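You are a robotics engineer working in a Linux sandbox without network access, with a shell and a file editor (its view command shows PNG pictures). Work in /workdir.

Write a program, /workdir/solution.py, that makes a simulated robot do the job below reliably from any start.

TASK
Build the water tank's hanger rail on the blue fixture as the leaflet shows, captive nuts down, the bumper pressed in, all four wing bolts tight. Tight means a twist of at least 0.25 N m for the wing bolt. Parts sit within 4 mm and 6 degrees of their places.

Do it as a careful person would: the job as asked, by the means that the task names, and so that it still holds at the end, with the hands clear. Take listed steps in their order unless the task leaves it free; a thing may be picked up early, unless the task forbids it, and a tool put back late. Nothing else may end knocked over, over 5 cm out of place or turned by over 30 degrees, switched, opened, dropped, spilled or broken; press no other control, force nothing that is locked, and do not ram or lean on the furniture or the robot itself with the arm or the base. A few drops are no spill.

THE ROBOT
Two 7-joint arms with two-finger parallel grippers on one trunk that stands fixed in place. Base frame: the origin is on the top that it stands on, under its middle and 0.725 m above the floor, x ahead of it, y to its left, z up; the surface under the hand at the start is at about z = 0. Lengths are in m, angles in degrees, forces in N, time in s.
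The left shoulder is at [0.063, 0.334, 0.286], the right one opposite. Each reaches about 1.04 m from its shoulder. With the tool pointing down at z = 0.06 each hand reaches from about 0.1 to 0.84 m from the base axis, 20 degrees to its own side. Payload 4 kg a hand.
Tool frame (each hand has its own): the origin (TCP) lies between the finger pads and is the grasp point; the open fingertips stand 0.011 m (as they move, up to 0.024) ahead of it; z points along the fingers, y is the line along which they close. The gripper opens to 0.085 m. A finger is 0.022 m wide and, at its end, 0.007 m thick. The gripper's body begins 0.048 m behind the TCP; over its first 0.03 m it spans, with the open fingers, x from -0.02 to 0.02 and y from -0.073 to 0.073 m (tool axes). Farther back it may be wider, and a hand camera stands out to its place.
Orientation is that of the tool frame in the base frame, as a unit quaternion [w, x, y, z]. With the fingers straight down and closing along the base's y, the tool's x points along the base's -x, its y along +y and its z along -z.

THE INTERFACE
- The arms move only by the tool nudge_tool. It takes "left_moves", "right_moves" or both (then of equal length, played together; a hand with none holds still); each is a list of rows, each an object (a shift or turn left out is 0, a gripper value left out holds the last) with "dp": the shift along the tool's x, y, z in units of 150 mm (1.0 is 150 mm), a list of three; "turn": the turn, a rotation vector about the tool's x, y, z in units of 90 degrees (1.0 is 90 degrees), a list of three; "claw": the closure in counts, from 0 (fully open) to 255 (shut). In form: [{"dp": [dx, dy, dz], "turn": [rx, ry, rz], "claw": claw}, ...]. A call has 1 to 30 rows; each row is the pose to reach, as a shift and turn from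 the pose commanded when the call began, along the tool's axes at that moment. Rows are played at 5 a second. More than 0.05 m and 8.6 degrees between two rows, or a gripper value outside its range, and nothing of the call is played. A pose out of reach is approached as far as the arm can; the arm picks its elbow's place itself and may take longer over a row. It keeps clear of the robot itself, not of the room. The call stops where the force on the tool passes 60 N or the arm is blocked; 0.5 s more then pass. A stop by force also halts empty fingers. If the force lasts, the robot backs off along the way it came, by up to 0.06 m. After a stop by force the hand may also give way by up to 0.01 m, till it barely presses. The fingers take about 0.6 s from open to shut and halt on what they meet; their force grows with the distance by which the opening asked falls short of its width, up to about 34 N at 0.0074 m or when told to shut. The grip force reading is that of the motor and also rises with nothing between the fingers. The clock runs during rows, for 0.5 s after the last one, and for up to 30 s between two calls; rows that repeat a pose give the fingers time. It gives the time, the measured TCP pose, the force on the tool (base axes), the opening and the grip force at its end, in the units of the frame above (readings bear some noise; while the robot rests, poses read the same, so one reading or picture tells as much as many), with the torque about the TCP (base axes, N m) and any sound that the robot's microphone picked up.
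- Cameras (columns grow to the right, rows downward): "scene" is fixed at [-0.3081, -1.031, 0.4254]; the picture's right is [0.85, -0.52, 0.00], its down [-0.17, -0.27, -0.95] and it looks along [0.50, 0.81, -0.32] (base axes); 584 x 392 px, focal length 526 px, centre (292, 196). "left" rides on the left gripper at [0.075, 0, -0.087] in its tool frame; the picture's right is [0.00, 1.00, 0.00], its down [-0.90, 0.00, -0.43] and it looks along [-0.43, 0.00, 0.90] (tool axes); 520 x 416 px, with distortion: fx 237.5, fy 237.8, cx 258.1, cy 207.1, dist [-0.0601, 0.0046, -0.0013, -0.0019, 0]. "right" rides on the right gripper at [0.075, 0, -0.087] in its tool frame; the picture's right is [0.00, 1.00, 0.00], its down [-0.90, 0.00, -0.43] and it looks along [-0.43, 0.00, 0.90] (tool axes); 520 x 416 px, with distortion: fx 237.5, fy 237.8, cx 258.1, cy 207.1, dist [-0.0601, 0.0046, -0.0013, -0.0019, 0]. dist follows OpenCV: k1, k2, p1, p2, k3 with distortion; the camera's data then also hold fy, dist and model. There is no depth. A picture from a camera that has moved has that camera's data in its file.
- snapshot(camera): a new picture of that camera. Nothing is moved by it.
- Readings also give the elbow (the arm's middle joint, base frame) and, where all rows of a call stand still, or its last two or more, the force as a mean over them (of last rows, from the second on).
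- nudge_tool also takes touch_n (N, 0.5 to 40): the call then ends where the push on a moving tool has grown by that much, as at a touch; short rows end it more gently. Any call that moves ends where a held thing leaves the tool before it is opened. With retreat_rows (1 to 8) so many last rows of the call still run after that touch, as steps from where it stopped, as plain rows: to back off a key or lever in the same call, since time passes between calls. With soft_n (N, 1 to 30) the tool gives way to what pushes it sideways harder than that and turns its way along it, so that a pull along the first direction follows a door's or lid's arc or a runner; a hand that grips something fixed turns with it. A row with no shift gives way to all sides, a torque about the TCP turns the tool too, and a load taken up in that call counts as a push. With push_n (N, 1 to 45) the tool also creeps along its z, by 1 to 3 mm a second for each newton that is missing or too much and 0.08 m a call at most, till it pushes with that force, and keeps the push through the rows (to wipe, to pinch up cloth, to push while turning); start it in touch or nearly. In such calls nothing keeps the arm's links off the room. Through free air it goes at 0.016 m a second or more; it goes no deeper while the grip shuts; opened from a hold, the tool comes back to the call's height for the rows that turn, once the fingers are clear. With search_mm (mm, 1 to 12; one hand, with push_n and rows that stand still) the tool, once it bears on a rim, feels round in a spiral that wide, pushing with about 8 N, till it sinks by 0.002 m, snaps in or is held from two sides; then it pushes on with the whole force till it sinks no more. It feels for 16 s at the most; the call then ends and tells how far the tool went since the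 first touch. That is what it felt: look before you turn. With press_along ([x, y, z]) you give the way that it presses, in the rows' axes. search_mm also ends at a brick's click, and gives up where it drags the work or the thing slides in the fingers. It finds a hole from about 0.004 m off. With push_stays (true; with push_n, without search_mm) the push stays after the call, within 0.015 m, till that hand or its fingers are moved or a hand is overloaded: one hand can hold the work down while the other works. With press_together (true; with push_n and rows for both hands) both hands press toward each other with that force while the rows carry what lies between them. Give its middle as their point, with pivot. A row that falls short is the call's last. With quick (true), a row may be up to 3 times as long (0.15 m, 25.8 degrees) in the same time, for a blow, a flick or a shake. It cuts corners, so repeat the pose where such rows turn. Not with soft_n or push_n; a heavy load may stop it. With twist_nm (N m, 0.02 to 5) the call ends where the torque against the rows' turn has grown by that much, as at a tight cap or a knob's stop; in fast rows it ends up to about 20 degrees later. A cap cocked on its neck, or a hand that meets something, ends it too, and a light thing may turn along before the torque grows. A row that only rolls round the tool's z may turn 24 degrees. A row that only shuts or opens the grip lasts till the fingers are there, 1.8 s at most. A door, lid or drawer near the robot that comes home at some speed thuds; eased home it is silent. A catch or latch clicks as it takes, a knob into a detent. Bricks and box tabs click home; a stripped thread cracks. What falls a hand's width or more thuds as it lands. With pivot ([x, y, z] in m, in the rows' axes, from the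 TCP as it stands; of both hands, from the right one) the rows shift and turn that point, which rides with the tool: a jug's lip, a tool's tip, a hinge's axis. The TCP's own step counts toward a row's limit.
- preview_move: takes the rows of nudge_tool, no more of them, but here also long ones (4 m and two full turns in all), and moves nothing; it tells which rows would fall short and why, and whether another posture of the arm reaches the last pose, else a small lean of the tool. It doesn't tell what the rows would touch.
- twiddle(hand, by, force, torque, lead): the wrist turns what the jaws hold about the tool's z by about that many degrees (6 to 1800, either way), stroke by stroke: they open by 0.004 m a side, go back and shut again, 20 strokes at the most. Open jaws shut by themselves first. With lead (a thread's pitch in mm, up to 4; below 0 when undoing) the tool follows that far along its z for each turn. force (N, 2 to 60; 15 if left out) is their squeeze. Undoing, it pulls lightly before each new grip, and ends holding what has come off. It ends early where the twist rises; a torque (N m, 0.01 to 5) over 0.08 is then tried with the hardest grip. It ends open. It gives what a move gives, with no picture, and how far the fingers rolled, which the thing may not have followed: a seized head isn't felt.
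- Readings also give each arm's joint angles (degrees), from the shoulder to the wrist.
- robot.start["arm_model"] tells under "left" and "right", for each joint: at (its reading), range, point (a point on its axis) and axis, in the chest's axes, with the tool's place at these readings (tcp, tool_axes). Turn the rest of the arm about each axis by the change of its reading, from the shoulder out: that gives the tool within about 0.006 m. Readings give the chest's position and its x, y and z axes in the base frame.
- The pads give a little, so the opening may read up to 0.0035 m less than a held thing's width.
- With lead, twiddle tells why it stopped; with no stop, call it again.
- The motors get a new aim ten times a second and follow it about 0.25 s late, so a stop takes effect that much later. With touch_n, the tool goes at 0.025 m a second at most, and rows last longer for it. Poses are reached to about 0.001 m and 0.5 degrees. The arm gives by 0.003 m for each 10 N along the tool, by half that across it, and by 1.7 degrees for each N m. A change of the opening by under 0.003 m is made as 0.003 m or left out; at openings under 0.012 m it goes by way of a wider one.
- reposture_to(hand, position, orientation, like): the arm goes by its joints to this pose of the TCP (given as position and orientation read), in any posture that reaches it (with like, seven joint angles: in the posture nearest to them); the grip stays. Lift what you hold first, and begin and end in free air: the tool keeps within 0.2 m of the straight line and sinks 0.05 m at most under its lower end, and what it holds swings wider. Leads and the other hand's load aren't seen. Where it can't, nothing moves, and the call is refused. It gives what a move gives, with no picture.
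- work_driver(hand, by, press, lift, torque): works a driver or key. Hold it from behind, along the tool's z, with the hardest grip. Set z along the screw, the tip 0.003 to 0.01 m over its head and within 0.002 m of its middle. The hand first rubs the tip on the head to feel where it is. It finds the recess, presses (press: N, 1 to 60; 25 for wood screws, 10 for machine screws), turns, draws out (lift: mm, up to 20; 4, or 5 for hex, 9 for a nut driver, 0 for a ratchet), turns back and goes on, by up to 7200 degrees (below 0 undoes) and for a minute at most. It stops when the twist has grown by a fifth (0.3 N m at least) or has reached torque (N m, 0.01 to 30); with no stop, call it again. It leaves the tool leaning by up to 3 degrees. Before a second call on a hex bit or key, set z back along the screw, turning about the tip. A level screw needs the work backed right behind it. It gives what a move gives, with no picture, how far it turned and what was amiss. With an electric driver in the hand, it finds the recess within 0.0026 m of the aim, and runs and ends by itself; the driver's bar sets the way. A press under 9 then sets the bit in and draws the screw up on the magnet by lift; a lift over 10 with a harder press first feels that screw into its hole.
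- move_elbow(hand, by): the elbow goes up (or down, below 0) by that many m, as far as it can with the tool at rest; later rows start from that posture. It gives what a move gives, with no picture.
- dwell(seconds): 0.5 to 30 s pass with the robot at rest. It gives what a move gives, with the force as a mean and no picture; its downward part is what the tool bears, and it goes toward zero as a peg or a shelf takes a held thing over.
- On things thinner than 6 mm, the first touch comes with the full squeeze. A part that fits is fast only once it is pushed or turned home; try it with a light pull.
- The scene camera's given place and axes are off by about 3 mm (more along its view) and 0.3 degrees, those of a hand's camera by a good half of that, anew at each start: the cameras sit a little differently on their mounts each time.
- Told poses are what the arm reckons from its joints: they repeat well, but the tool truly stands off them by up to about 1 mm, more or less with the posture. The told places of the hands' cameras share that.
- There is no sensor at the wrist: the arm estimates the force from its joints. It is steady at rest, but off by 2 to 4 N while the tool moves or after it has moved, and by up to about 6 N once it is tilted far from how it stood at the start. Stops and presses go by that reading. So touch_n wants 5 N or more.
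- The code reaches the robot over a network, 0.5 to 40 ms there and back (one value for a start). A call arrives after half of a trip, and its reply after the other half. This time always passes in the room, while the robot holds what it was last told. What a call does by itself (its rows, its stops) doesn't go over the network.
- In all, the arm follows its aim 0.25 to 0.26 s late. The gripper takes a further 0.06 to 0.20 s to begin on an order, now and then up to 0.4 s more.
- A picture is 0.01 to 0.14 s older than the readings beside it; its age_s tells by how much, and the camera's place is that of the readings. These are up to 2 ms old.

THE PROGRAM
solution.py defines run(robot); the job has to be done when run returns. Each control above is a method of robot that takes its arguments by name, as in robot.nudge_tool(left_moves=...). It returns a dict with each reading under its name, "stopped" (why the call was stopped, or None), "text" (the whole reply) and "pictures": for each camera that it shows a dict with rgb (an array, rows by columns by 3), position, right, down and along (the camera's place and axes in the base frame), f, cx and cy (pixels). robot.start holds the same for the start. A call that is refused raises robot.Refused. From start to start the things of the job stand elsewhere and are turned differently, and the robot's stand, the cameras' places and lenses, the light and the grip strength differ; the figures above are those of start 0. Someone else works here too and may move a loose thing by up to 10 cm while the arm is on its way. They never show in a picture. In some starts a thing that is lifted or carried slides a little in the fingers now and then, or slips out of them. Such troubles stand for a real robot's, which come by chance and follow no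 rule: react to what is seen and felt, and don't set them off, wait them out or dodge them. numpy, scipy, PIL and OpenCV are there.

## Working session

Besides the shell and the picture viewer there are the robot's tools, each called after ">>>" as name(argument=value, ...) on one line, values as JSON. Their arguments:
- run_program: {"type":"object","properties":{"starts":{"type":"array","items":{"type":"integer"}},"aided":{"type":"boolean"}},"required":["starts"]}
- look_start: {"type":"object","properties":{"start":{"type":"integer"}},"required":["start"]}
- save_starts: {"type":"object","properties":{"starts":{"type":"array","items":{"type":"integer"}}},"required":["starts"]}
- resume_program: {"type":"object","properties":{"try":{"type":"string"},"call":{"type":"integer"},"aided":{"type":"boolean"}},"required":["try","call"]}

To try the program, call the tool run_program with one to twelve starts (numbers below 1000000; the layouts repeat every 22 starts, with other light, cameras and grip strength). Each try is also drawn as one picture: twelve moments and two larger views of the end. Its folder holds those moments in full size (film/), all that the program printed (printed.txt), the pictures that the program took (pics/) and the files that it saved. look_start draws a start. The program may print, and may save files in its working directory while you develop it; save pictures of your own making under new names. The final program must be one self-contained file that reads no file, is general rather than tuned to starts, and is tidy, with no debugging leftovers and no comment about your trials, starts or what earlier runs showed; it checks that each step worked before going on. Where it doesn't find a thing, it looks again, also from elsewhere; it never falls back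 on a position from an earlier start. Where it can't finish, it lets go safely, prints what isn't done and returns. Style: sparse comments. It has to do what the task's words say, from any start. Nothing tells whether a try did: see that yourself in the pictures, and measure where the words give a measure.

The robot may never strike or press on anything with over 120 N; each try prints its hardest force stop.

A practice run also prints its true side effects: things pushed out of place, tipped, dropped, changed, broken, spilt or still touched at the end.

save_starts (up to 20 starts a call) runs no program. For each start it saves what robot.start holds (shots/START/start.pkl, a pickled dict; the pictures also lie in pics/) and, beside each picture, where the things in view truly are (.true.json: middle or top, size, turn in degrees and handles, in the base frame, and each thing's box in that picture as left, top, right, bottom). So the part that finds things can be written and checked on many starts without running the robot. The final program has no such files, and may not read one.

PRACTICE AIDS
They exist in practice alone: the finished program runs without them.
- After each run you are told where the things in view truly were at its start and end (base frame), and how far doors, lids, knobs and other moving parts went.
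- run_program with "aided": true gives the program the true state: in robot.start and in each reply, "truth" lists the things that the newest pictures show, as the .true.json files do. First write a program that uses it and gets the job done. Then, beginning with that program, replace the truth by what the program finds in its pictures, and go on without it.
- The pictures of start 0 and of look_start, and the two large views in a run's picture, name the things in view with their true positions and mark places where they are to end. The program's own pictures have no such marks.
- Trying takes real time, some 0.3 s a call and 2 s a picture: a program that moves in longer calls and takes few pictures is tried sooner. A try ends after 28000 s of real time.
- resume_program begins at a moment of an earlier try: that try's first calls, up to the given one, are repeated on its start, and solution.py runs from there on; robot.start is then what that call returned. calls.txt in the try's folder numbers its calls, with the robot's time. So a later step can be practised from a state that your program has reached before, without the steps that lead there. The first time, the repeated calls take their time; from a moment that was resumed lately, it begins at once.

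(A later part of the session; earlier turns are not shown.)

```bash
cd /workdir; cat dev/shapes.py; cat dev/pm.py dev/probe.py dev/debug.py dev/ev.sh dev/tt.py dev/js.py
```

```text
# ---------------------------------------------------------------- shapes
# An edge sample is four rows: its place, the normals of the two faces that meet
# there, and a flag for rims, which count also where they are no outline.

def samples(places, first, second, rim=False):
    places = np.array(places, float) / 1000
    return np.stack(np.broadcast_arrays(places, first, second, np.full(3, float(rim))), 1)


def prism(outline, z0, z1, step=3.0, rim=False):
    """Edges of an upright prism whose outline (mm) runs counter-clockwise."""
    points = np.array(outline, float)
    sides = np.roll(points, -1, 0) - points
    lengths = np.linalg.norm(sides, axis=1)
    normals = np.c_[sides[:, 1], -sides[:, 0], 0 * lengths] / lengths[:, None]
    heights = np.arange(z0 + step / 2, z1, step)
    out = []
    for k, (p, side, length) in enumerate(zip(points, sides, lengths)):
        n = max(1, round(length / step))
        xy = p + (np.arange(n)[:, None] + 0.5) / n * side
        out += [samples(np.c_[xy, np.full(n, z1)], UP, normals[k], rim),
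                samples(np.c_[xy, np.full(n, z0)], -UP, normals[k]),
                samples(np.c_[np.tile(p, (len(heights), 1)), heights], normals[k - 1], normals[k])]
    return np.concatenate(out)


def slab(x, y, z0, z1, step=3.0, rim=False):
    return prism([(x, y), (-x, y), (-x, -y), (x, -y)], z0, z1, step, rim)


def circle(r, n, x=0.0, y=0.0):
    a = np.arange(n) * 2 * np.pi / n
    return np.c_[x + r * np.cos(a), y + r * np.sin(a)]


def hole(x, y, r, z0, z1):
    """A hole that is seen through; one with no depth stands for a dark hole's rim."""
    edges = prism(circle(r, int(8 + 2 * r), x, y)[::-1], z0, z1, 100, z0 == z1)
    return edges[edges[:, 1, 2] > 0] if z0 == z1 else edges


def lathe(profile, n=32, rim=False):
    """Edges of a turned solid; its profile (r, z in mm) runs from the bottom to the top."""
    profile = np.array(profile, float)
    along = np.diff(profile, axis=0)
    faces = np.vstack([(0, -1), along[:, ::-1] * (1, -1) / np.linalg.norm(along, axis=1)[:, None], (0, 1)])

    def spun(rz, shift=0.0):
        a = (np.arange(n) + shift) * 2 * np.pi / n
        return np.c_[rz[0] * np.cos(a), rz[0] * np.sin(a), np.full(n, rz[1])]

    out = []
    for k, point in enumerate(profile):
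        cap, side = sorted(faces[k:k + 2], key=lambda f: -abs(f[1]))
        out.append(samples(spun(point), spun(cap), spun(side), rim and k == len(profile) - 1))
    for point, side, face in zip(profile, along, faces[1:]):
        count = round(np.linalg.norm(side) / 2)
        out += [samples(spun(point + (k + 0.5) / count * side), spun(face, -0.5), spun(face, 0.5))
                for k in range(count)]
    return np.concatenate(out)


def placed(T, edges):
    out = edges.copy()
    out[:, :3] = edges[:, :3] @ T[:3, :3].T
    out[:, 0] += T[:3, 3]
    return out


def ramp(value, low, high):
    return np.clip((value - low) / (high - low), 0, 1)


def tint(rgb, hue, spread, least):
    """How well colours agree with a hue (degrees) of at least some strength."""
    u, v = rgb[..., 0] - rgb[..., 1], rgb[..., 1] - rgb[..., 2]
    off = np.abs(wrap(np.degrees(np.arctan2(v, u)) - hue))
    return ramp(off, 1.4 * spread, 0.7 * spread) * ramp(chroma(rgb), 0.6 * least, 1.2 * least)


def chroma(rgb):
    return (rgb.max(-1) - rgb.min(-1)) / (rgb.mean(-1) + 0.08)


COLOURS = {
    'blue': lambda rgb: tint(rgb, -117, 30, 0.25),
    'red': lambda rgb: tint(rgb, 6, 16, 0.3),
    'brass': lambda rgb: tint(rgb, 85, 22, 0.25),
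    'wood': lambda rgb: tint(rgb, 50, 14, 0.25),
    'black': lambda rgb: ramp(rgb.max(-1), 0.52, 0.36) * ramp(chroma(rgb), 0.45, 0.3),
    'grey': lambda rgb: ramp(chroma(rgb), 0.36, 0.2),
    'ivory': lambda rgb: ramp(chroma(rgb), 0.36, 0.2) * ramp(rgb.mean(-1), 0.35, 0.55),
}


class Kind:
    """A kind of thing. Its frame lies in the face that it is seated on, x along its length."""

    def __init__(self, name, colour, edges, boxes, face, holes=(), rest=0.0, period=180, least=0.75):
        self.name, self.colour, self.edges, self.boxes = name, COLOURS[colour], np.concatenate(edges), boxes
        self.face, self.holes, self.rest, self.period, self.least = face, holes, rest / 1000, period, least
        points = np.concatenate([corners(B, half) for B, half in boxes])
        self.middle, self.half = (points.max(0) + points.min(0)) / 2, np.ptp(points, axis=0) / 2

    def lowest(self, T):
        return (self.edges[:, 0] @ T[2, :3]).min() + T[2, 3]


FLIP = pose(R=turn('x', 180))
NESTS = (-135, -45, 45, 135)
SLOTS = (-81, -27, 27, 81)
PINS = ((-102, -11), (-78, 11), (78, -11), (102, 11))
STRIP_HOLES = ((-45, 0, 7.7), (45, 0, 7.7), (-12, -11, 3.7), (12, 11, 3.7))
RAIL_HOLES = [(x, 0, 6) for x in NESTS] + [(x, y, 3.25) for x, y in PINS] + [(0, 0, 4.2)]
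WING = [(6, 4), (12, 7), (17, 12), (19.5, 18), (18.5, 23), (14.5, 25), (10.5, 23.5), (7, 18.5), (4.5, 14)]
WING_EDGES = placed(pose(R=turn('x', 90)), prism(WING, -2.2, 2.2, 2))

FIXTURE = Kind('fixture', 'blue',
               [slab(190, 45, 0, 6, 5)] + [hole(x, 0, 10.25, 38, 38) for x in NESTS],
               [box((-190, 190), (-45, 45), (0, 6)), box((-172, 172), (-17, 17), (0, 41))]
               + [box((x - 3, x + 3), (y - 3, y + 3), (0, 68)) for x, y in PINS], (190, 45, 6))
RACK = Kind('rack', 'wood', [slab(85, 70, 0, 5)],
            [box((-85, 85), (-70, 70), (0, 6))]
            + [box((x - 3.5, x + 3.5), (-66, 66), (0, 25)) for x in (-65, -25, 25, 65)], (85, 70, 10), least=0.5)
BOARD = Kind('board', 'wood', [slab(99, 54, 0, 30)], [box((-99, 99), (-54, 54), (0, 30))], (99, 54, 30))
BLOCK = Kind('block', 'wood', [slab(22.5, 22.5, 0, 16)], [box((-23, 23), (-23, 23), (0, 16))],
             (22.5, 22.5, 16), [(0, 0, 13)], period=90)
CARTONS = [Kind('carton', 'wood', [slab(x, 75, 0, 100, 6)], [box((-x, x), (-75, 75), (0, 100))], (x, 75, 100))
           for x in (110, 130)]
EASEL = pose((0, 0, 0.003), turn('x', 60))
LEAFLET = Kind('leaflet', 'ivory', [placed(EASEL @ pose((0, 0.149, 0)), slab(210, 149, -3, 0, 6))],
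               moved(EASEL, [box((-216, 216), (0, 305), (-60, 5))]), None)
PLATE = Kind('plate', 'grey',
             [slab(29, 20, 0, 5, 2, True), hole(0, 0, 5, 5, 5), placed(FLIP, hole(0, 0, 4.6, 12.5, 12.5)),
              placed(FLIP, lathe([(8.3, 5), (8.3, 12.5)], 20))],
             [box((-29, 29), (-20, 20), (0, 5)), box((-9, 9), (-9, 9), (-12.5, 0))], (29, 20, 5), rest=25, least=0.55)
RAIL = Kind('rail', 'red', [slab(170, 25, -15, 1.5, 4)] + [hole(*h, 3, 3) for h in RAIL_HOLES],
            [box((-170, 170), (-25, 25), (-15, 3))], (170, 25, 3), rest=15)
BUMPER = Kind('bumper', 'black',
              [lathe([(12, 0), (12, 11), (7.5, 15)]), placed(FLIP, lathe([(3.9, 0.5), (3.9, 5.3)], 16))],
              [box((-12, 12), (-12, 12), (0, 15)), box((-4, 4), (-4, 4), (-5, 0))], (12, None, 10),
              rest=16, period=0)
PAD, SQUEEZED_PAD = (Kind('pad', 'black', [slab(66, y, 0, 8)] + [hole(*h, 0, 8) for h in STRIP_HOLES[:2]],
                          [box((-66, 66), (-20, 20), (0, 8))], (66, 20, 8), STRIP_HOLES[:2]) for y in (20, 19.3))
BRACKET = Kind('bracket', 'brass',
               [slab(66, 20, 0, 4), slab(2, 20, 5, 34)] + [hole(*h, 0, 4) for h in STRIP_HOLES],
               [box((-66, 66), (-20, 20), (0, 4)), box((-2, 2), (-20, 20), (4, 34))], (66, 20, 4), STRIP_HOLES[:2])
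BUSH = Kind('bush', 'ivory',
            [prism(circle(12, 32), 0, 9, 2, True), hole(0, 0, 5.5, 9, 9), placed(FLIP, hole(0, 0, 5.5, 10, 10)),
             placed(FLIP, lathe([(7.5, 1), (7.5, 10)], 24))],
            [box((-12, 12), (-12, 12), (0, 9)), box((-7.5, 7.5), (-7.5, 7.5), (-10, 0))], (12, None, 9),
            [(0, 0, 5.5)], rest=30, period=0)
BOLT = Kind('wing bolt', 'grey',
            [lathe([(4, -35), (4, -1)]), lathe([(8.8, 0), (7, 14.5)], rim=True), WING_EDGES,
             placed(flat(0, 0, 0, 180), WING_EDGES)],
            [box((-19.5, 19.5), (-2.5, 2.5), (4, 25)), box((-9.5, 9.5), (-9.5, 9.5), (0, 13)),
             box((-4, 4), (-4, 4), (-35, 0))], (19.5, 3, 20), rest=41)
import sys, glob
from PIL import Image, ImageDraw
run, a, b = sys.argv[1], int(sys.argv[2]), int(sys.argv[3])
w = int(sys.argv[4]) if len(sys.argv) > 4 else 390
pics = [p for p in sorted(glob.glob(f'/workdir/runs/{run}/pics/*.png'), key=lambda p: int(p.split('/')[-1].split('_')[0])) if a <= int(p.split('/')[-1].split('_')[0]) <= b]
n = 1560 // w; h = w * 4 // 5
out = Image.new('RGB', (n * w, h * -(-len(pics) // n)))
for k, p in enumerate(pics):
    im = Image.open(p).convert('RGB').resize((w, h)); ImageDraw.Draw(im).text((4, 4), p.split('/')[-1][:-4], fill='red'); out.paste(im, (w * (k % n), h * (k // n)))
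out.save('/tmp/a.png'); print(len(pics))
def run(robot):
    s = robot.start
    print('\n'.join(l for l in s['text'].split('\n') if not l.startswith(('right', 'chest'))))
    tr = robot.snapshot(camera='left').get('truth') or []
    tr2 = robot.snapshot(camera='scene').get('truth') or []
    seen = set()
    for t in tr + tr2:
        c = tuple(round(x * 1000, 1) for x in t['centre'])
        if (t['name'], c) not in seen and abs(c[0] - 210) < 30 and c[2] > 30:
            seen.add((t['name'], c)); print(t['name'][-7:], c, t['yaw'], t['tilt'], end='; ')


# ---- development only
import pickle, os, time, traceback
LOG = []
TRUTHS = []
OUT = []
_print = print
def print(*a):
    OUT.append(' '.join(map(str, a)))
STATE = {'calls': 0, 'reply': None}
def fmt(T): return '(%.1f %.1f %.1f|%.1f t%.1f)' % (*(T[:3, 3] * 1000), yaw_of(T), tilt_of(T))
def diff(A, B):
    return 'd(%.1f %.1f %.1f|%.1f %.1f %.1f)' % (*((B - A)[:3, 3] * 1000), *np.degrees(rotvec(B[:3, :3] @ A[:3, :3].T)))
def truth_near(kind, T):
    c = [t for t in (STATE.get('truth') or []) if kind.name in t['name']]
    if not c: return ''
    mid = np.array([corners(B, h) for B, h in kind.boxes]).reshape(-1, 3)
    mid = apply(T, (mid.min(0) + mid.max(0)) / 2)
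    t = min(c, key=lambda t: np.linalg.norm(np.array(t['centre']) - mid))
    return 'truth-est[%.1f %.1f %.1f y%.0f t%d]' % (*((np.array(t['centre']) - mid) * 1000), wrap(t['yaw'] - yaw_of(T), 180), t['tilt'])
def note(what, *a):
    if what == 'refit':
        s = '%s %s %s met %.2f n%d %s' % (a[0].kind.name, fmt(a[1]), diff(a[0].T, a[1]), a[2], a[3], truth_near(a[0].kind, a[1]))
        LOG[-1]['fits'].append((a[0].kind.name, a[1]))
    elif what in ('suspect', 'found'):
        s = '%s %s met %.2f views %d %s' % (a[0].name, fmt(a[1]), a[2], a[3], truth_near(a[0], a[1]))
        for l in LOG[-a[3]:]: l['fits'].append((a[0].name, a[1]))
    elif what == 'held':
        s = '%s %s met %.2f %s' % (a[0].kind.name, diff(a[3], a[1]), a[2], truth_near(a[0].kind, a[3]))
        LOG[-1]['fits'].append((a[0].kind.name, a[1]))
    elif what in ('plan', 'relay'):
        p = a[1]
        s = '%s %s lean %.0f grip %.0f from %s to %s cost %.1f' % (a[0].kind.name, p.arm.name, p.lean, p.grip.width * 1000, fmt(a[0].T), fmt(p.goal), p.cost)
    else:
        s = ' '.join(fmt(x) if isinstance(x, np.ndarray) and x.shape == (4, 4) else '%.4f' % x if isinstance(x, float) else str(x) for x in a)
    print('* [c%d p%d] %s %s' % (STATE['calls'], len(LOG) - 1, what, s))
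class Spy:
    def __init__(s, robot): s.r = robot; s.start = robot.start; s.Refused = robot.Refused
    def __getattr__(s, name):
        f = getattr(s.r, name)
        def call(**k):
            STATE['calls'] += 1
            try: r = f(**k)
            except s.Refused as e:
                STATE['calls'] -= 1; print('  c%d %s REFUSED %s' % (STATE['calls'], name, e)); raise
            if r.get('truth'):
                STATE['truth'] = r['truth']; TRUTHS.append((STATE['calls'], r['truth']))
            if 'heard' in r and 'keys' not in STATE: STATE['keys'] = 1; print('  heard key', repr(r['heard']))
            if name in ('snapshot', 'preview_move'): return r
            h = k.get('hand') or ('left' if 'left_moves' in k else 'right' if 'right_moves' in k else None)
            if h:
                opts = {a: (np.round(b, 2).tolist() if not isinstance(b, (str, bool)) else b) for a, b in k.items() if a not in ('left_moves', 'right_moves', 'hand', 'position', 'orientation', 'like', 'press_along')}
                extra = [l for l in r['text'].split('\n') if l.strip() and not l.startswith(('left_', 'right_', 'clock', 'chest', 'left joints', 'right joints'))]
                print('  c%d t%.0f %s %s %s p%s f%s m%s w%.1f g%.0f %s %s' % (STATE['calls'], r['clock'], name[:5], h[0], opts or '', np.round(np.array(r[h + '_position']) * 1000, 1).tolist(), np.round(r[h + '_ft_force'], 0).tolist(), np.round(r[h + '_torque'], 2).tolist(), r[h + '_grip_width'] * 1000, r[h + '_grasp_force'], 'STOP ' + r['stopped'].split('; the commanded')[0] if r['stopped'] else '', '|'.join(l for l in extra if not l.startswith(('stopped in', 'stops so')))[:300]))
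            return r
        return call
def _look(self):
    r = self.robot.snapshot(camera=self.name)
    picture = r['pictures'][self.name]
    view = View(picture, self)
    LOG.append(dict(cam=self.name, picture=picture, tool=self.tool, width=self.width, q=self.joints, mount=self.mount, white=self.white, load=self.load, truth=r.get('truth'), fits=[], call=STATE['calls']))
    return view
Arm.look = _look
KINDS = [FIXTURE, RACK, BOARD, BLOCK, *CARTONS, LEAFLET, PLATE, RAIL, BUMPER, PAD, BRACKET, BUSH, BOLT]
POINTS = {}
def checkpoint(cell):
    POINTS[STATE['calls']] = dict(things=[(KINDS.index(t.kind), {k: v for k, v in vars(t).items() if k not in ('kind', 'slots')}, [(KINDS.index(p), x, y) for p, x, y in t.slots]) for t in cell.things],
        settled=cell.settled, reviewed=[KINDS.index(k) for k in cell.reviewed], arms=[dict(mount=a.mount, white=a.white, parked=a.parked, rest=a.rest) for a in cell.arms], model=cell.robot.start['arm_model'], reply={k: v for k, v in cell.reply.items() if k != 'pictures'})
    POINTS[STATE['calls']] = copy.deepcopy(POINTS[STATE['calls']])
    print('* checkpoint', STATE['calls'])
def restore(robot, folder, call):
    P = pickle.load(open('/workdir/runs/%s/points.pkl' % folder, 'rb'))[call]
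    robot.start = {**P['reply'], **robot.start, 'arm_model': P['model']}
    STATE['calls'] = call
    cell = Cell(robot)
    for k, d, slots in P['things']:
        t = Thing(KINDS[k], d['T']); vars(t).update(d); cell.things.append(t); t.slots = [(KINDS[p], x, y) for p, x, y in slots]
    cell.fixture = cell.of(FIXTURE)[0]
    cell.settled = P.get('settled', False); cell.reviewed = {KINDS[k] for k in P.get('reviewed', [])}
    for a, d in zip(cell.arms, P['arms']): vars(a).update(d)
    return cell
_run = run
RESUME = None
def resumed(cell):
    try: build(cell)
    except (Stuck, Trouble) as why: print('Stopped:', why)
    for action, arm in itertools.product((let_go, Arm.park), cell.arms): action(arm)
    print(left_undone(cell))
def run(robot):
    robot = Spy(robot)
    try:
        if RESUME: resumed(restore(robot, *RESUME))
        else: _run(robot)
    except Exception:
        print(traceback.format_exc())
    finally:
        _print(([o for o in OUT if o.startswith('Stopped')] + OUT[-1:])[0][-160:])
        open('out.txt', 'w').write('\n'.join(OUT) + '\n')
        pickle.dump(LOG, open('log.pkl', 'wb')); pickle.dump(POINTS, open('points.pkl', 'wb')); pickle.dump(TRUTHS, open('truths.pkl', 'wb'))
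#!/bin/bash
for d in /workdir/runs/$1*; do echo "== $(basename $d)"; grep "^\*\|^Stop\|Error\|REFUSED\|heard: [^s]" $d/out.txt | grep -v "light\|refit\|checkpoint\|twist\|short\|suspect\|SLIPPED\|slipped from" | awk '/\] plan/{if(show>0){print;show--};next}{print;show=1}' | sed 's/truth-est//; s/ cost.*//; s/^\* //' | cut -c1-${2:-140}; done
"""changes of the true state from call to call: tt.py RUN [mm] [deg]"""
import pickle,sys,numpy as np
T=pickle.load(open('/workdir/runs/%s/truths.pkl'%sys.argv[1],'rb'))
mm=float(sys.argv[2]) if len(sys.argv)>2 else 1.5; dg=float(sys.argv[3]) if len(sys.argv)>3 else 3
print(len(T),'truths')
prev=None
for c,t in T:
    if prev:
        ch=[]
        for p in prev:
            cs=[x for x in t if x['name']==p['name']]
            if not cs: continue
            x=min(cs,key=lambda x:np.linalg.norm(np.array(x['centre'])-p['centre']))
            d=(np.array(x['centre'])-p['centre'])*1000; dy=(x['yaw']-p['yaw']+180)%360-180
            if np.linalg.norm(d)<40 and (np.abs(d).max()>mm or dg<abs(dy) and not('bolt' in x['name'] and abs(dy)>30) or abs(x['tilt']-p['tilt'])>1):
                ch.append('%s@%.0f(%.0f %.0f %.0f|%.0f t%d)'%(p['name'].split()[-1][:4],p['centre'][1]*1000,*d,dy,x['tilt']))
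        if ch: print('c%d'%c,' '.join(ch))
    prev=t
import pickle,sys,glob,re,numpy as np
rows=[]
for d in sorted(sum([glob.glob('/workdir/runs/%s*'%p) for p in sys.argv[1:]],[])):
    try: T=dict(pickle.load(open(d+'/truths.pkl','rb')))
    except Exception: continue
    out=open(d+'/out.txt').read().split('\n'); tp=None; prev=None
    for o in out:
        m=re.match(r'  c(\d+) t(\d+) (\w+) (\w) (.*?) p(\[.*?\]) f(\[.*?\]) m(\[.*?\]) w([\d.]+) g(\S+)',o)
        if not m: continue
        c=int(m[1]); p=np.array(eval(m[6]))
        if 'twist_nm' in m[5] and c in T and c-1 in T:
            a,b=T[c-1],T[c]
            bolts=[x for x in a if 'bolt' in x['name'] and np.linalg.norm(np.array(x['centre'][:2])*1000-p[:2])<15]
            if bolts:
                bo=bolts[0]; dm=0; who=''
                for x in a:
                    if np.abs(x['centre'][0]-.21)<.01 and .03<x['centre'][2]<.09 and x is not bo:
                        cs=[y for y in b if y['name']==x['name']]
                        if not cs: continue
                        y=min(cs,key=lambda y:np.linalg.norm(np.array(y['centre'])-x['centre'])); dd=np.linalg.norm(np.array(y['centre'])-x['centre'])*1000
                        if dm<dd<30: dm=dd; who=x['name'].split()[-1]
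                off=np.array(bo['centre'])*1000-prev[0]
                rows.append((d.split('/')[-1],c,m[4],int(m[2])-prev[1],bo['centre'][2]*1000,bo['yaw'],off,np.linalg.norm(p-prev[0]),dm,who,'STOP' in o,prev[2]))
        prev=(p,int(m[2]),float(m[9]))
print(len(rows),'strokes')
J=[r for r in rows if r[8]>2.3 or r[7]>2.8]
for r in J: print(r[0],'c%d'%r[1],r[2],'dt%d z%.0f yaw%.0f'%r[3:6],np.round(r[6],1),'hand%.1f part%.1f'%r[7:9],r[9],'STOP'*r[10],r[11])
import collections
for name,f in (('z',lambda r:round(r[4])),('off',lambda r:round(np.linalg.norm(r[6][:2])*2)/2),('dz',lambda r:round(r[6][2])),('arm',lambda r:r[2]),('dt',lambda r:r[3]),('w',lambda r:round(r[11]))):
    A=collections.Counter(map(f,rows)); B=collections.Counter(map(f,J)); print(name,' '.join('%s:%d/%d'%(k,B[k],A[k]) for k in sorted(A)))
```

```bash
cd /workdir; head -c 1500 runs/066_start223/calls.txt; echo; grep -n "roll\|turn" runs/066_start223/calls.txt | wc -l; sed -n 560,720p runs/066_start223/calls.txt | cut -c1-170; ls runs/066_start223/ runs/066_start223/film
```

```text
1 2.4 s reposture_to
2 3.4 s dwell
3 3.4 s snapshot
4 10.6 s reposture_to
5 17.6 s reposture_to
6 18.6 s dwell
7 18.6 s snapshot
8 37.3 s reposture_to
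9 38.3 s dwell
10 38.3 s snapshot
11 50.2 s reposture_to
12 51.2 s dwell
13 51.2 s snapshot
14 53.6 s reposture_to
15 59.8 s reposture_to
16 60.8 s dwell
17 60.8 s snapshot
18 63.1 s reposture_to
19 64.1 s dwell
20 64.1 s snapshot
21 77.3 s reposture_to
22 78.3 s dwell
23 78.4 s snapshot
24 81.1 s reposture_to
25 82.2 s dwell
26 82.2 s snapshot
27 86.0 s reposture_to
28 89.7 s reposture_to
29 101.4 s reposture_to
30 102.4 s dwell
31 102.4 s snapshot
32 105.1 s reposture_to
33 106.1 s dwell
34 106.1 s snapshot
35 107.7 s reposture_to
36 121.7 s reposture_to
37 123.0 s reposture_to
38 124.0 s dwell
39 124.1 s snapshot
40 126.9 s reposture_to
41 129.6 s reposture_to
42 130.7 s dwell
43 130.7 s snapshot
44 168.0 s reposture_to
45 169.0 s dwell
46 169.0 s snapshot
47 172.7 s reposture_to
48 173.7 s dwell
49 173.7 s snapshot
50 179.8 s reposture_to
51 180.9 s nudge_tool
52 184.6 s reposture_to
53 188.3 s reposture_to
54 189.4 s nudge_tool
55 189.4 s snapshot
56 190.4 s nudge_tool
57 192.3 s nudge_tool
58 194.1 s nudge_tool
59 195.4 s nudge_tool
60 196.8 s nudge_tool
61 201.6 s reposture_to
62 206.6 s reposture_to
63 207.7 s nudge_tool
64 207.7 s snapshot
65 209.3 s nudge_tool
66 213.2 s nudge_tool
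67 214.2 s nudge_tool
68 215.5 s nudge_tool
69 215.5 s snapshot
70 217.5 s nudge_tool
71 223.4 s reposture_to
72 224.5 s nudge_tool
73 228
0
560 1083.2 s dwell
561 1083.2 s snapshot
562 1084.1 s nudge_tool
563 1094.7 s reposture_to
564 1095.7 s dwell
565 1095.7 s snapshot
566 1101.3 s reposture_to
567 1102.3 s dwell
568 1102.3 s snapshot
569 1107.5 s reposture_to
570 1108.5 s dwell
571 1108.6 s snapshot
572 1127.7 s nudge_tool
573 1138.4 s reposture_to
574 1139.4 s dwell
575 1139.4 s snapshot
576 1145.6 s reposture_to
577 1146.6 s dwell
578 1146.6 s snapshot
579 1152.6 s reposture_to
580 1153.6 s dwell
581 1153.6 s snapshot
582 1158.8 s reposture_to
583 1162.3 s reposture_to
584 1163.2 s nudge_tool
585 1166.0 s reposture_to
586 1167.1 s nudge_tool
587 1167.1 s snapshot
588 1168.1 s nudge_tool
589 1170.0 s nudge_tool
590 1171.2 s nudge_tool
591 1172.5 s nudge_tool
592 1173.4 s nudge_tool
593 1175.8 s reposture_to
594 1176.9 s nudge_tool
595 1176.9 s snapshot
596 1179.2 s nudge_tool
597 1181.9 s nudge_tool
598 1182.8 s nudge_tool
599 1184.3 s nudge_tool
600 1184.3 s snapshot
601 1185.4 s nudge_tool
602 1189.1 s reposture_to
603 1189.8 s nudge_tool
604 1193.3 s reposture_to
605 1196.9 s reposture_to
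606 1197.9 s dwell
607 1197.9 s snapshot
608 1203.9 s reposture_to
609 1204.9 s dwell
610 1204.9 s snapshot
611 1210.8 s reposture_to
612 1211.8 s dwell
613 1211.8 s snapshot
614 1212.8 s nudge_tool
615 1223.8 s reposture_to
616 1224.9 s dwell
617 1224.9 s snapshot
618 1231.0 s reposture_to
619 1232.0 s dwell
620 1232.1 s snapshot
621 1238.2 s reposture_to
622 1239.3 s dwell
623 1239.3 s snapshot
624 1240.2 s nudge_tool
625 1251.2 s reposture_to
626 1252.2 s dwell
627 1252.2 s snapshot
628 1257.9 s reposture_to
629 1258.9 s dwell
630 1258.9 s snapshot
631 1264.6 s reposture_to
632 1265.6 s dwell
633 1265.7 s snapshot
634 1286.2 s reposture_to
635 1289.4 s reposture_to
636 1290.6 s nudge_tool
637 1301.2 s reposture_to
638 1302.2 s dwell
639 1302.3 s snapshot
640 1313.2 s reposture_to
641 1314.3 s dwell
642 1314.3 s snapshot
643 1320.1 s reposture_to
644 1321.1 s dwell
645 1321.1 s snapshot
646 1325.5 s reposture_to
647 1328.2 s nudge_tool
648 1330.9 s reposture_to
649 1332.2 s nudge_tool
650 1332.2 s snapshot
651 1333.2 s nudge_tool
652 1335.1 s nudge_tool
653 1336.2 s nudge_tool
654 1337.5 s nudge_tool
655 1338.8 s nudge_tool
656 1341.2 s reposture_to
657 1343.5 s reposture_to
658 1344.4 s nudge_tool
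659 1345.8 s nudge_tool
660 1349.2 s reposture_to
661 1352.6 s reposture_to
662 1353.7 s nudge_tool
663 1353.7 s snapshot
664 1354.7 s nudge_tool
665 1356.6 s nudge_tool
666 1357.7 s nudge_tool
667 1358.7 s nudge_tool
668 1360.0 s nudge_tool
669 1361.3 s nudge_tool
670 1368.0 s reposture_to
671 1370.7 s reposture_to
672 1374.0 s reposture_to
673 1377.2 s reposture_to
674 1378.7 s nudge_tool
675 1381.9 s reposture_to
676 1385.0 s reposture_to
677 1386.2 s nudge_tool
678 1392.1 s reposture_to
679 1393.1 s dwell
680 1393.1 s snapshot
681 1404.0 s reposture_to
682 1405.0 s dwell
683 1405.0 s snapshot
684 1410.8 s reposture_to
685 1411.8 s dwell
686 1411.8 s snapshot
687 1430.6 s nudge_tool
688 1437.0 s reposture_to
689 1438.0 s dwell
690 1438.1 s snapshot
691 1449.1 s reposture_to
692 1450.1 s dwell
693 1450.2 s snapshot
694 1455.9 s reposture_to
695 1456.9 s dwell
696 1456.9 s snapshot
697 1474.4 s nudge_tool
698 1480.8 s reposture_to
699 1481.9 s dwell
700 1481.9 s snapshot
701 1494.9 s reposture_to
702 1496.0 s dwell
703 1496.0 s snapshot
704 1502.1 s reposture_to
705 1503.1 s dwell
706 1503.1 s snapshot
707 1523.3 s reposture_to
708 1524.0 s nudge_tool
709 1531.5 s reposture_to
710 1532.5 s dwell
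711 1532.6 s snapshot
712 1539.1 s reposture_to
713 1540.1 s dwell
714 1540.1 s snapshot
715 1545.3 s reposture_to
716 1546.3 s dwell
717 1546.3 s snapshot
718 1563.9 s nudge_tool
719 1574.8 s reposture_to
720 1575.8 s dwell
runs/066_start223/:
calls.txt
film
film.png
pics
printed.txt
solution.py

runs/066_start223/film:
00_0s.png
01_77s.png
02_168s.png
03_237s.png
04_330s.png
05_461s.png
06_572s.png
07_788s.png
08_1095s.png
09_1358s.png
10_1612s.png
11_1795s.png
```

```bash
cd /workdir; ls runs/066_start223/pics | grep png | tr '\n' ' ' | cut -c1-3000; echo; awk '{print $1,$2,$4}' runs/066_start223/calls.txt | sed -n 380,560p | awk '{printf "%s:%s:%s ", $1,$2,substr($3,1,2)}'
```

```text
000_left.png 000_right.png 000_scene.png 003_left.png 009_right.png 013_right.png 017_left.png 022_right.png 025_right.png 029_right.png 032_right.png 039_left.png 042_left.png 049_left.png 055_left.png 059_left.png 062_right.png 070_right.png 080_right.png 086_right.png 093_left.png 102_left.png 108_left.png 114_left.png 123_left.png 129_left.png 139_right.png 147_right.png 154_right.png 160_right.png 163_right.png 166_right.png 172_left.png 180_left.png 186_left.png 192_right.png 203_right.png 209_right.png 217_left.png 225_left.png 231_left.png 236_left.png 244_left.png 250_left.png 258_right.png 261_right.png 265_right.png 269_right.png 277_right.png 283_right.png 287_right.png 297_right.png 303_right.png 309_left.png 319_left.png 332_right.png 335_right.png 338_right.png 343_right.png 351_right.png 355_right.png 360_right.png 369_right.png 373_right.png 378_right.png 388_right.png 392_right.png 398_right.png 407_right.png 412_right.png 417_right.png 420_right.png 423_right.png 427_right.png 436_right.png 441_right.png 447_left.png 450_left.png 473_right.png 481_right.png 487_right.png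 494_left.png 497_left.png 516_right.png 524_right.png 528_right.png 533_right.png 539_right.png 543_right.png 546_right.png 550_right.png 553_right.png 557_right.png 565_left.png 580_right.png 592_right.png 596_right.png 601_right.png 604_right.png 607_right.png 612_right.png 615_right.png 618_right.png 622_right.png 625_right.png 629_right.png 635_left.png 643_left.png 648_left.png 655_right.png 658_right.png 661_right.png 666_right.png 669_right.png 672_right.png 676_right.png 679_right.png 682_right.png 689_left.png 692_left.png 695_left.png 700_left.png 713_right.png 731_left.png 734_left.png 737_left.png 742_left.png 745_left.png 748_left.png 752_left.png 755_left.png 758_left.png 764_right.png 767_right.png 770_right.png 774_right.png 777_right.png 780_right.png 790_right.png 793_right.png 796_right.png 800_right.png 803_right.png 806_right.png 816_right.png 819_right.png 822_right.png 826_right.png 829_right.png 832_right.png 

380:725.9:dw 381:725.9:sn 382:731.4:re 383:732.4:dw 384:732.4:sn 385:735.6:nu 386:740.5:re 387:741.7:nu 388:741.7:sn 389:742.7:nu 390:744.6:nu 391:745.7:nu 392:747.2:nu 393:748.5:nu 394:753.0:re 395:754.1:nu 396:754.1:sn 397:755.8:nu 398:759.3:nu 399:760.2:nu 400:761.5:nu 401:761.5:sn 402:766.2:re 403:767.3:nu 404:770.9:re 405:772.0:nu 406:772.9:nu 407:773.0:sn 408:774.8:nu 409:775.8:nu 410:775.8:sn 411:777.6:nu 412:778.6:nu 413:780.5:nu 414:781.4:nu 415:783.4:nu 416:784.5:nu 417:788.2:nu 418:789.1:nu 419:790.2:nu 420:793.9:nu 421:795.0:nu 422:798.6:nu 423:799.5:nu 424:800.7:nu 425:804.3:nu 426:805.4:nu 427:806.3:nu 428:810.2:re 429:811.1:nu 430:813.0:re 431:814.1:nu 432:814.1:sn 433:815.1:nu 434:817.0:nu 435:818.5:nu 436:819.9:nu 437:821.2:nu 438:825.3:re 439:826.4:nu 440:826.4:sn 441:828.1:nu 442:831.6:nu 443:832.5:nu 444:833.8:nu 445:833.8:sn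 446:837.9:re 447:839.1:nu 448:842.1:re 449:845.1:re 450:846.2:nu 451:847.1:nu 452:847.1:sn 453:849.2:nu 454:850.1:nu 455:850.1:sn 456:852.2:nu 457:853.1:nu 458:855.0:nu 459:856.0:nu 460:858.4:nu 461:859.3:nu 462:863.2:nu 463:864.1:nu 464:865.2:nu 465:869.1:nu 466:870.2:nu 467:871.1:nu 468:874.4:re 469:876.7:re 470:877.6:nu 471:879.5:re 472:880.6:nu 473:880.6:sn 474:881.6:nu 475:883.5:nu 476:884.6:nu 477:885.9:nu 478:887.2:nu 479:893.0:re 480:894.1:nu 481:894.1:sn 482:895.2:nu 483:900.9:re 484:902.0:nu 485:902.0:sn 486:903.6:nu 487:908.3:nu 488:909.7:nu 489:911.1:nu 490:911.1:sn 491:912.1:nu 492:913.4:nu 493:917.3:re 494:921.3:re 495:922.3:dw 496:922.3:sn 497:927.9:re 498:928.9:dw 499:928.9:sn 500:934.1:re 501:935.1:dw 502:935.1:sn 503:952.9:nu 504:964.4:re 505:965.4:dw 506:965.4:sn 507:971.6:re 508:972.6:dw 509:972.7:sn 510:979.9:re 511:980.9:dw 512:980.9:sn 513:983.6:re 514:986.9:re 515:990.2:re 516:991.7:re 517:993.9:nu 518:998.7:re 519:1000.0:nu 520:1000.0:sn 521:1001.0:nu 522:1002.9:nu 523:1003.8:nu 524:1005.2:nu 525:1006.5:nu 526:1008.1:re 527:1010.4:re 528:1012.6:re 529:1017.2:re 530:1018.7:re 531:1019.6:nu 532:1021.0:nu 533:1029.1:re 534:1030.2:nu 535:1030.2:sn 536:1031.2:nu 537:1033.2:nu 538:1034.1:nu 539:1035.0:nu 540:1036.3:nu 541:1037.6:nu 542:1042.5:re 543:1047.2:re 544:1054.9:re 545:1056.1:nu 546:1056.1:sn 547:1058.3:nu 548:1059.3:nu 549:1060.6:nu 550:1060.6:sn 551:1061.6:nu 552:1062.7:nu 553:1068.2:re 554:1069.2:dw 555:1069.2:sn 556:1075.3:re 557:1076.3:dw 558:1076.4:sn 559:1082.2:re 560:1083.2:dw 
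```

```bash
cd /workdir; python3 dev/pm.py 066_start223 412 546 390
```

```text
21
```

View /tmp/a.png

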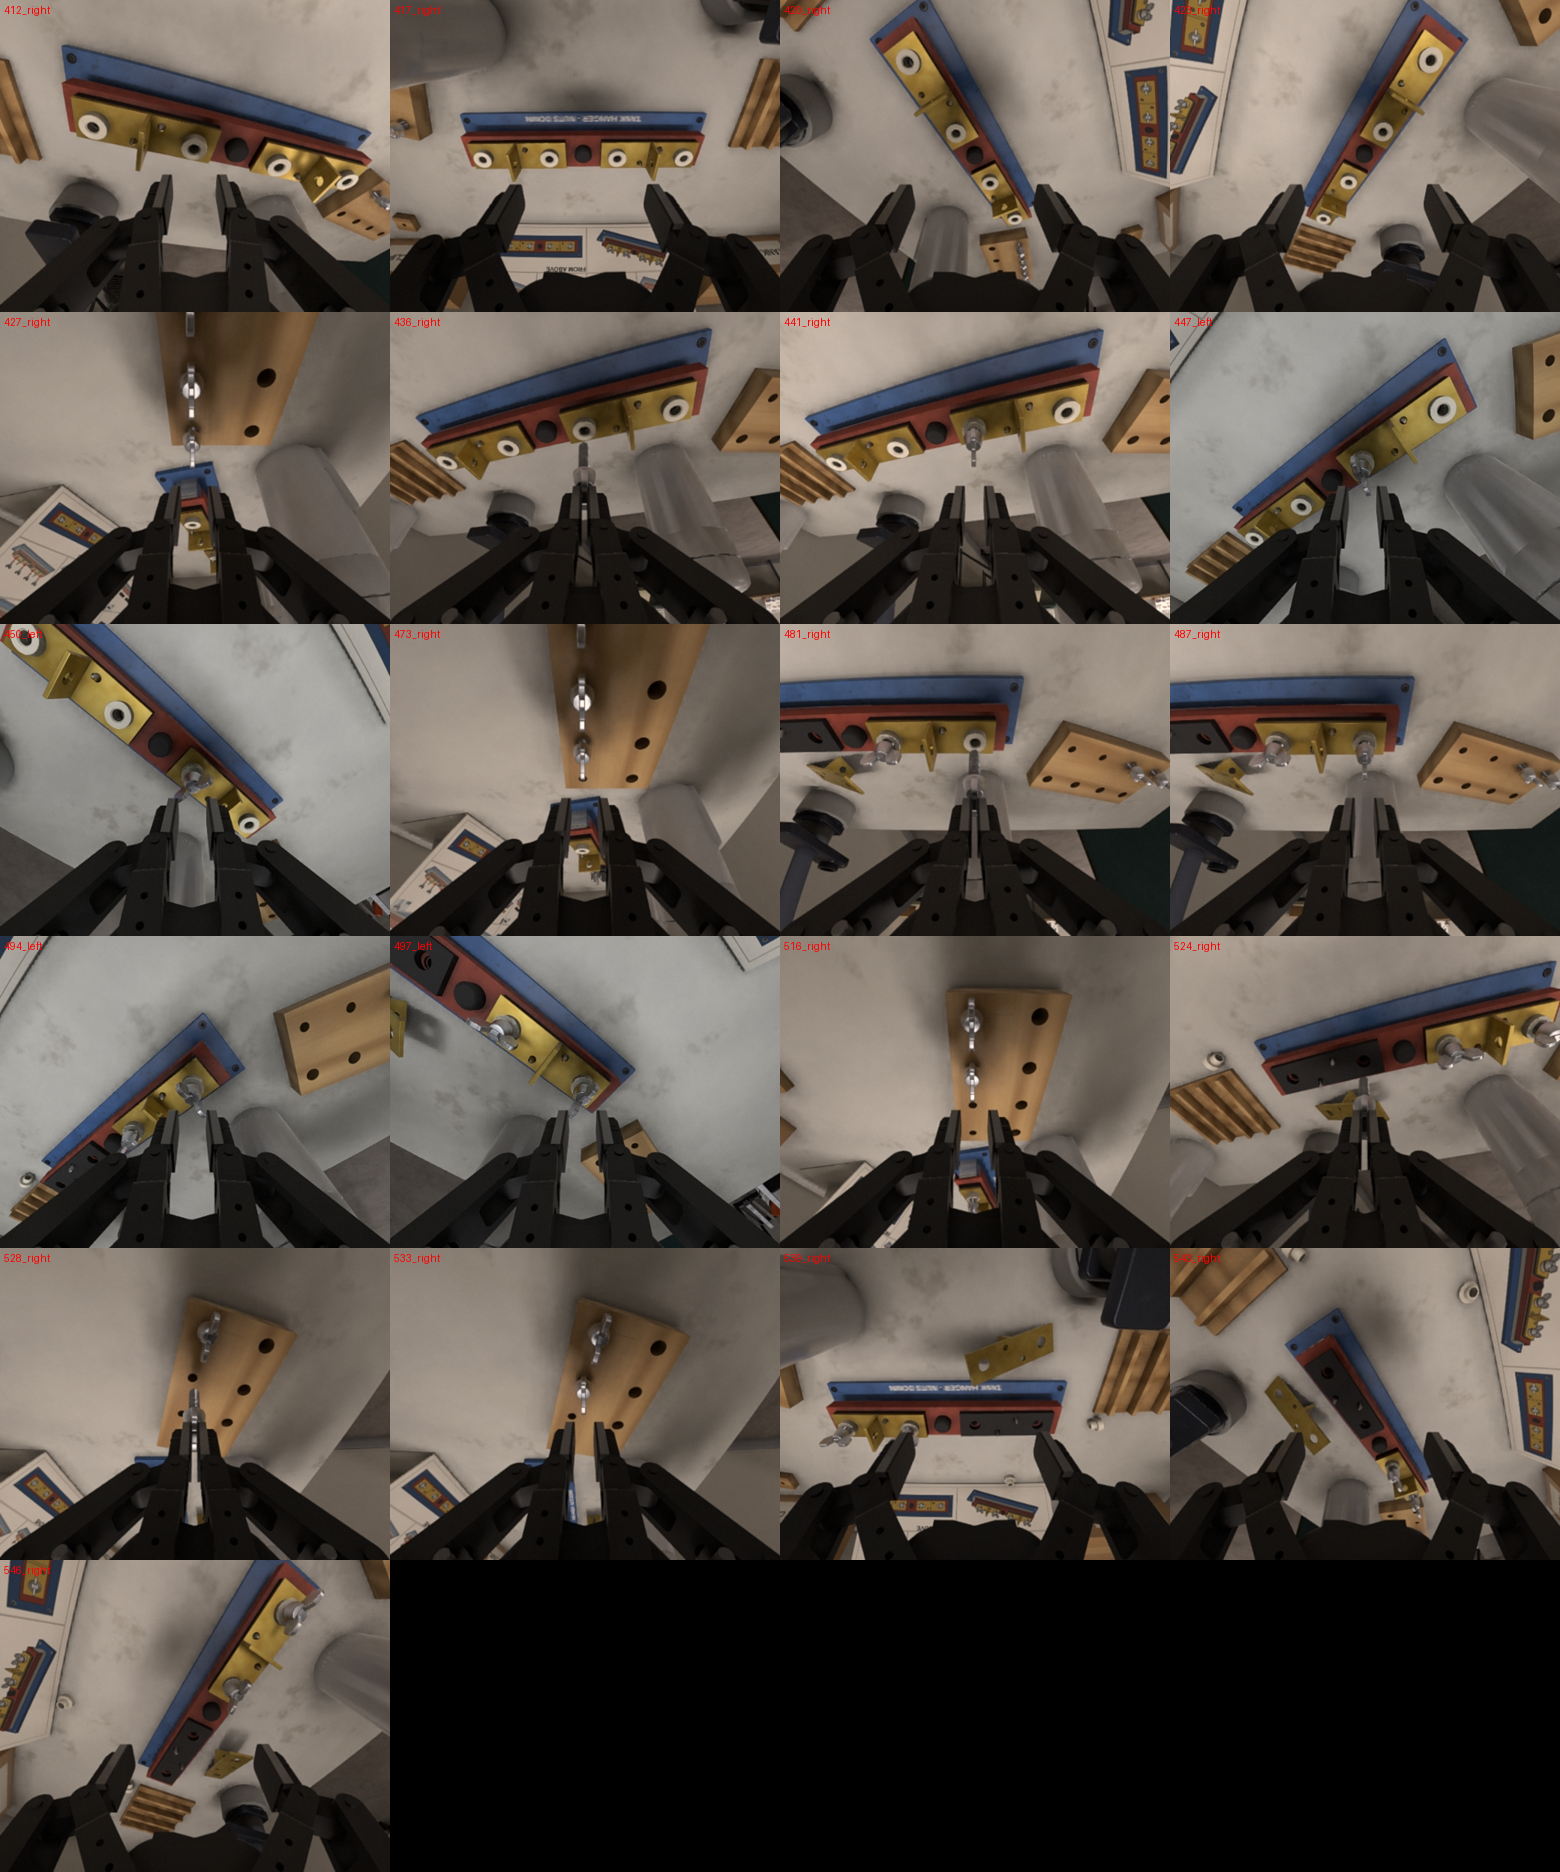

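```bash
cd /workdir; for s in 219 221; do ls runs/066_start$s/pics | grep png | sed 's/.png//; s/_left/l/; s/_right/r/' | sort -n | tr '\n' ' ' | cut -c1-1200; echo; done; python3 dev/pm.py 066_start221 480 640 312
```

```text
000_scene 000l 000r 004l 007r 011r 015l 021l 025l 028l 032l 040r 044r 048r 052r 056l 059r 065l 076l 080l 083l 090l 094l 098l 104l 114l 119l 126l 134l 140l 145l 154l 159l 165l 173l 179l 184l 188l 191l 197r 206r 211r 217r 225r 231r 239l 247l 253l 259l 267l 273l 278l 281l 285l 290r 304l 307l 311l 320r 323r 326r 331r 340r 345r 349r 359r 363r 366r 371r 374r 377r 382r 390r 396r 400r 410r 424l 427l 430l 435r 443r 448r 456l 464l 468l 476r 485r 489r 496l 499l 502l 507l 510l 513l 517l 522l 526l 532r 541r 546r 555l 563l 567l 572l 575l 578l 584r 593r 596r 599r 604r 607r 610r 614r 617r 620r 626l 635l 640l 648r 651r 673r 681r 686r 691r 694r 720l 728l 732l 737l 743l 746l 749l 755l 761l 765l 774l 784l 789l 792l 796l 800l 805l 810l 813l 817l 824r 837l 840l 843l 847l 851l 854l 859l 864l 868l 875r 884r 890r 897l 905l 911l 916l 923r 926r 929r 933r 936r 939r 945l 954l 959l 965l 972r 975r 978r 982r 985r 988r 995l 1003l 1008l 1014l 1021r 1024r 1027r 1031r 1034r 1038r 1043r 1051r 1056r 1062r 1068r 1072r 1076r 1080r 1084r 1087r 1091r 1094r 1098r 1103r 1111r 1116r 1122r 1127r 1131r 1135r 1139r 1143r 1146r 1150r 1153r 1156r 1162r 1170r 1175r 1181r 1186r 1190r 1194r 1198r 1202r 1205r 1209r 1212r 1215r 

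000_scene 000l 000r 004l 007r 011r 015l 021l 025l 028l 032l 040r 044r 048r 052r 056l 059r 065l 076l 080l 083l 088l 092l 095l 101l 111l 116l 122l 130l 136l 141l 152l 155l 158l 163l 166l 170l 175l 184l 189l 195l 204l 209l 215l 218l 221l 228r 236r 241r 247r 262l 265l 268l 273l 276l 279l 286l 298r 309r 316r 324l 332l 337l 343l 352l 357l 362l 365l 369l 374r 384r 389r 394r 402r 407r 411r 421r 435l 440l 443l 449r 457r 461r 469l 478l 482l 489r 497r 501r 509l 518l 522l 527l 530l 533l 537l 542l 546l 551r 559r 565r 570r 573r 599l 607l 611l 616l 621l 625l 628l 638l 641l 644l 655l 658l 661l 672l 675l 678l 688l 691l 695l 705l 708l 711l 722l 725l 728l 738l 741l 745l 755l 758l 761l 772l 775l 778l 788l 791l 794l 805l 808l 811l 821l 824l 827l 838l 841l 844l 854l 857l 860l 871l 874l 877l 887l 890l 893l 904l 907l 910l 920l 923l 926l 937l 940l 943l 

26
```

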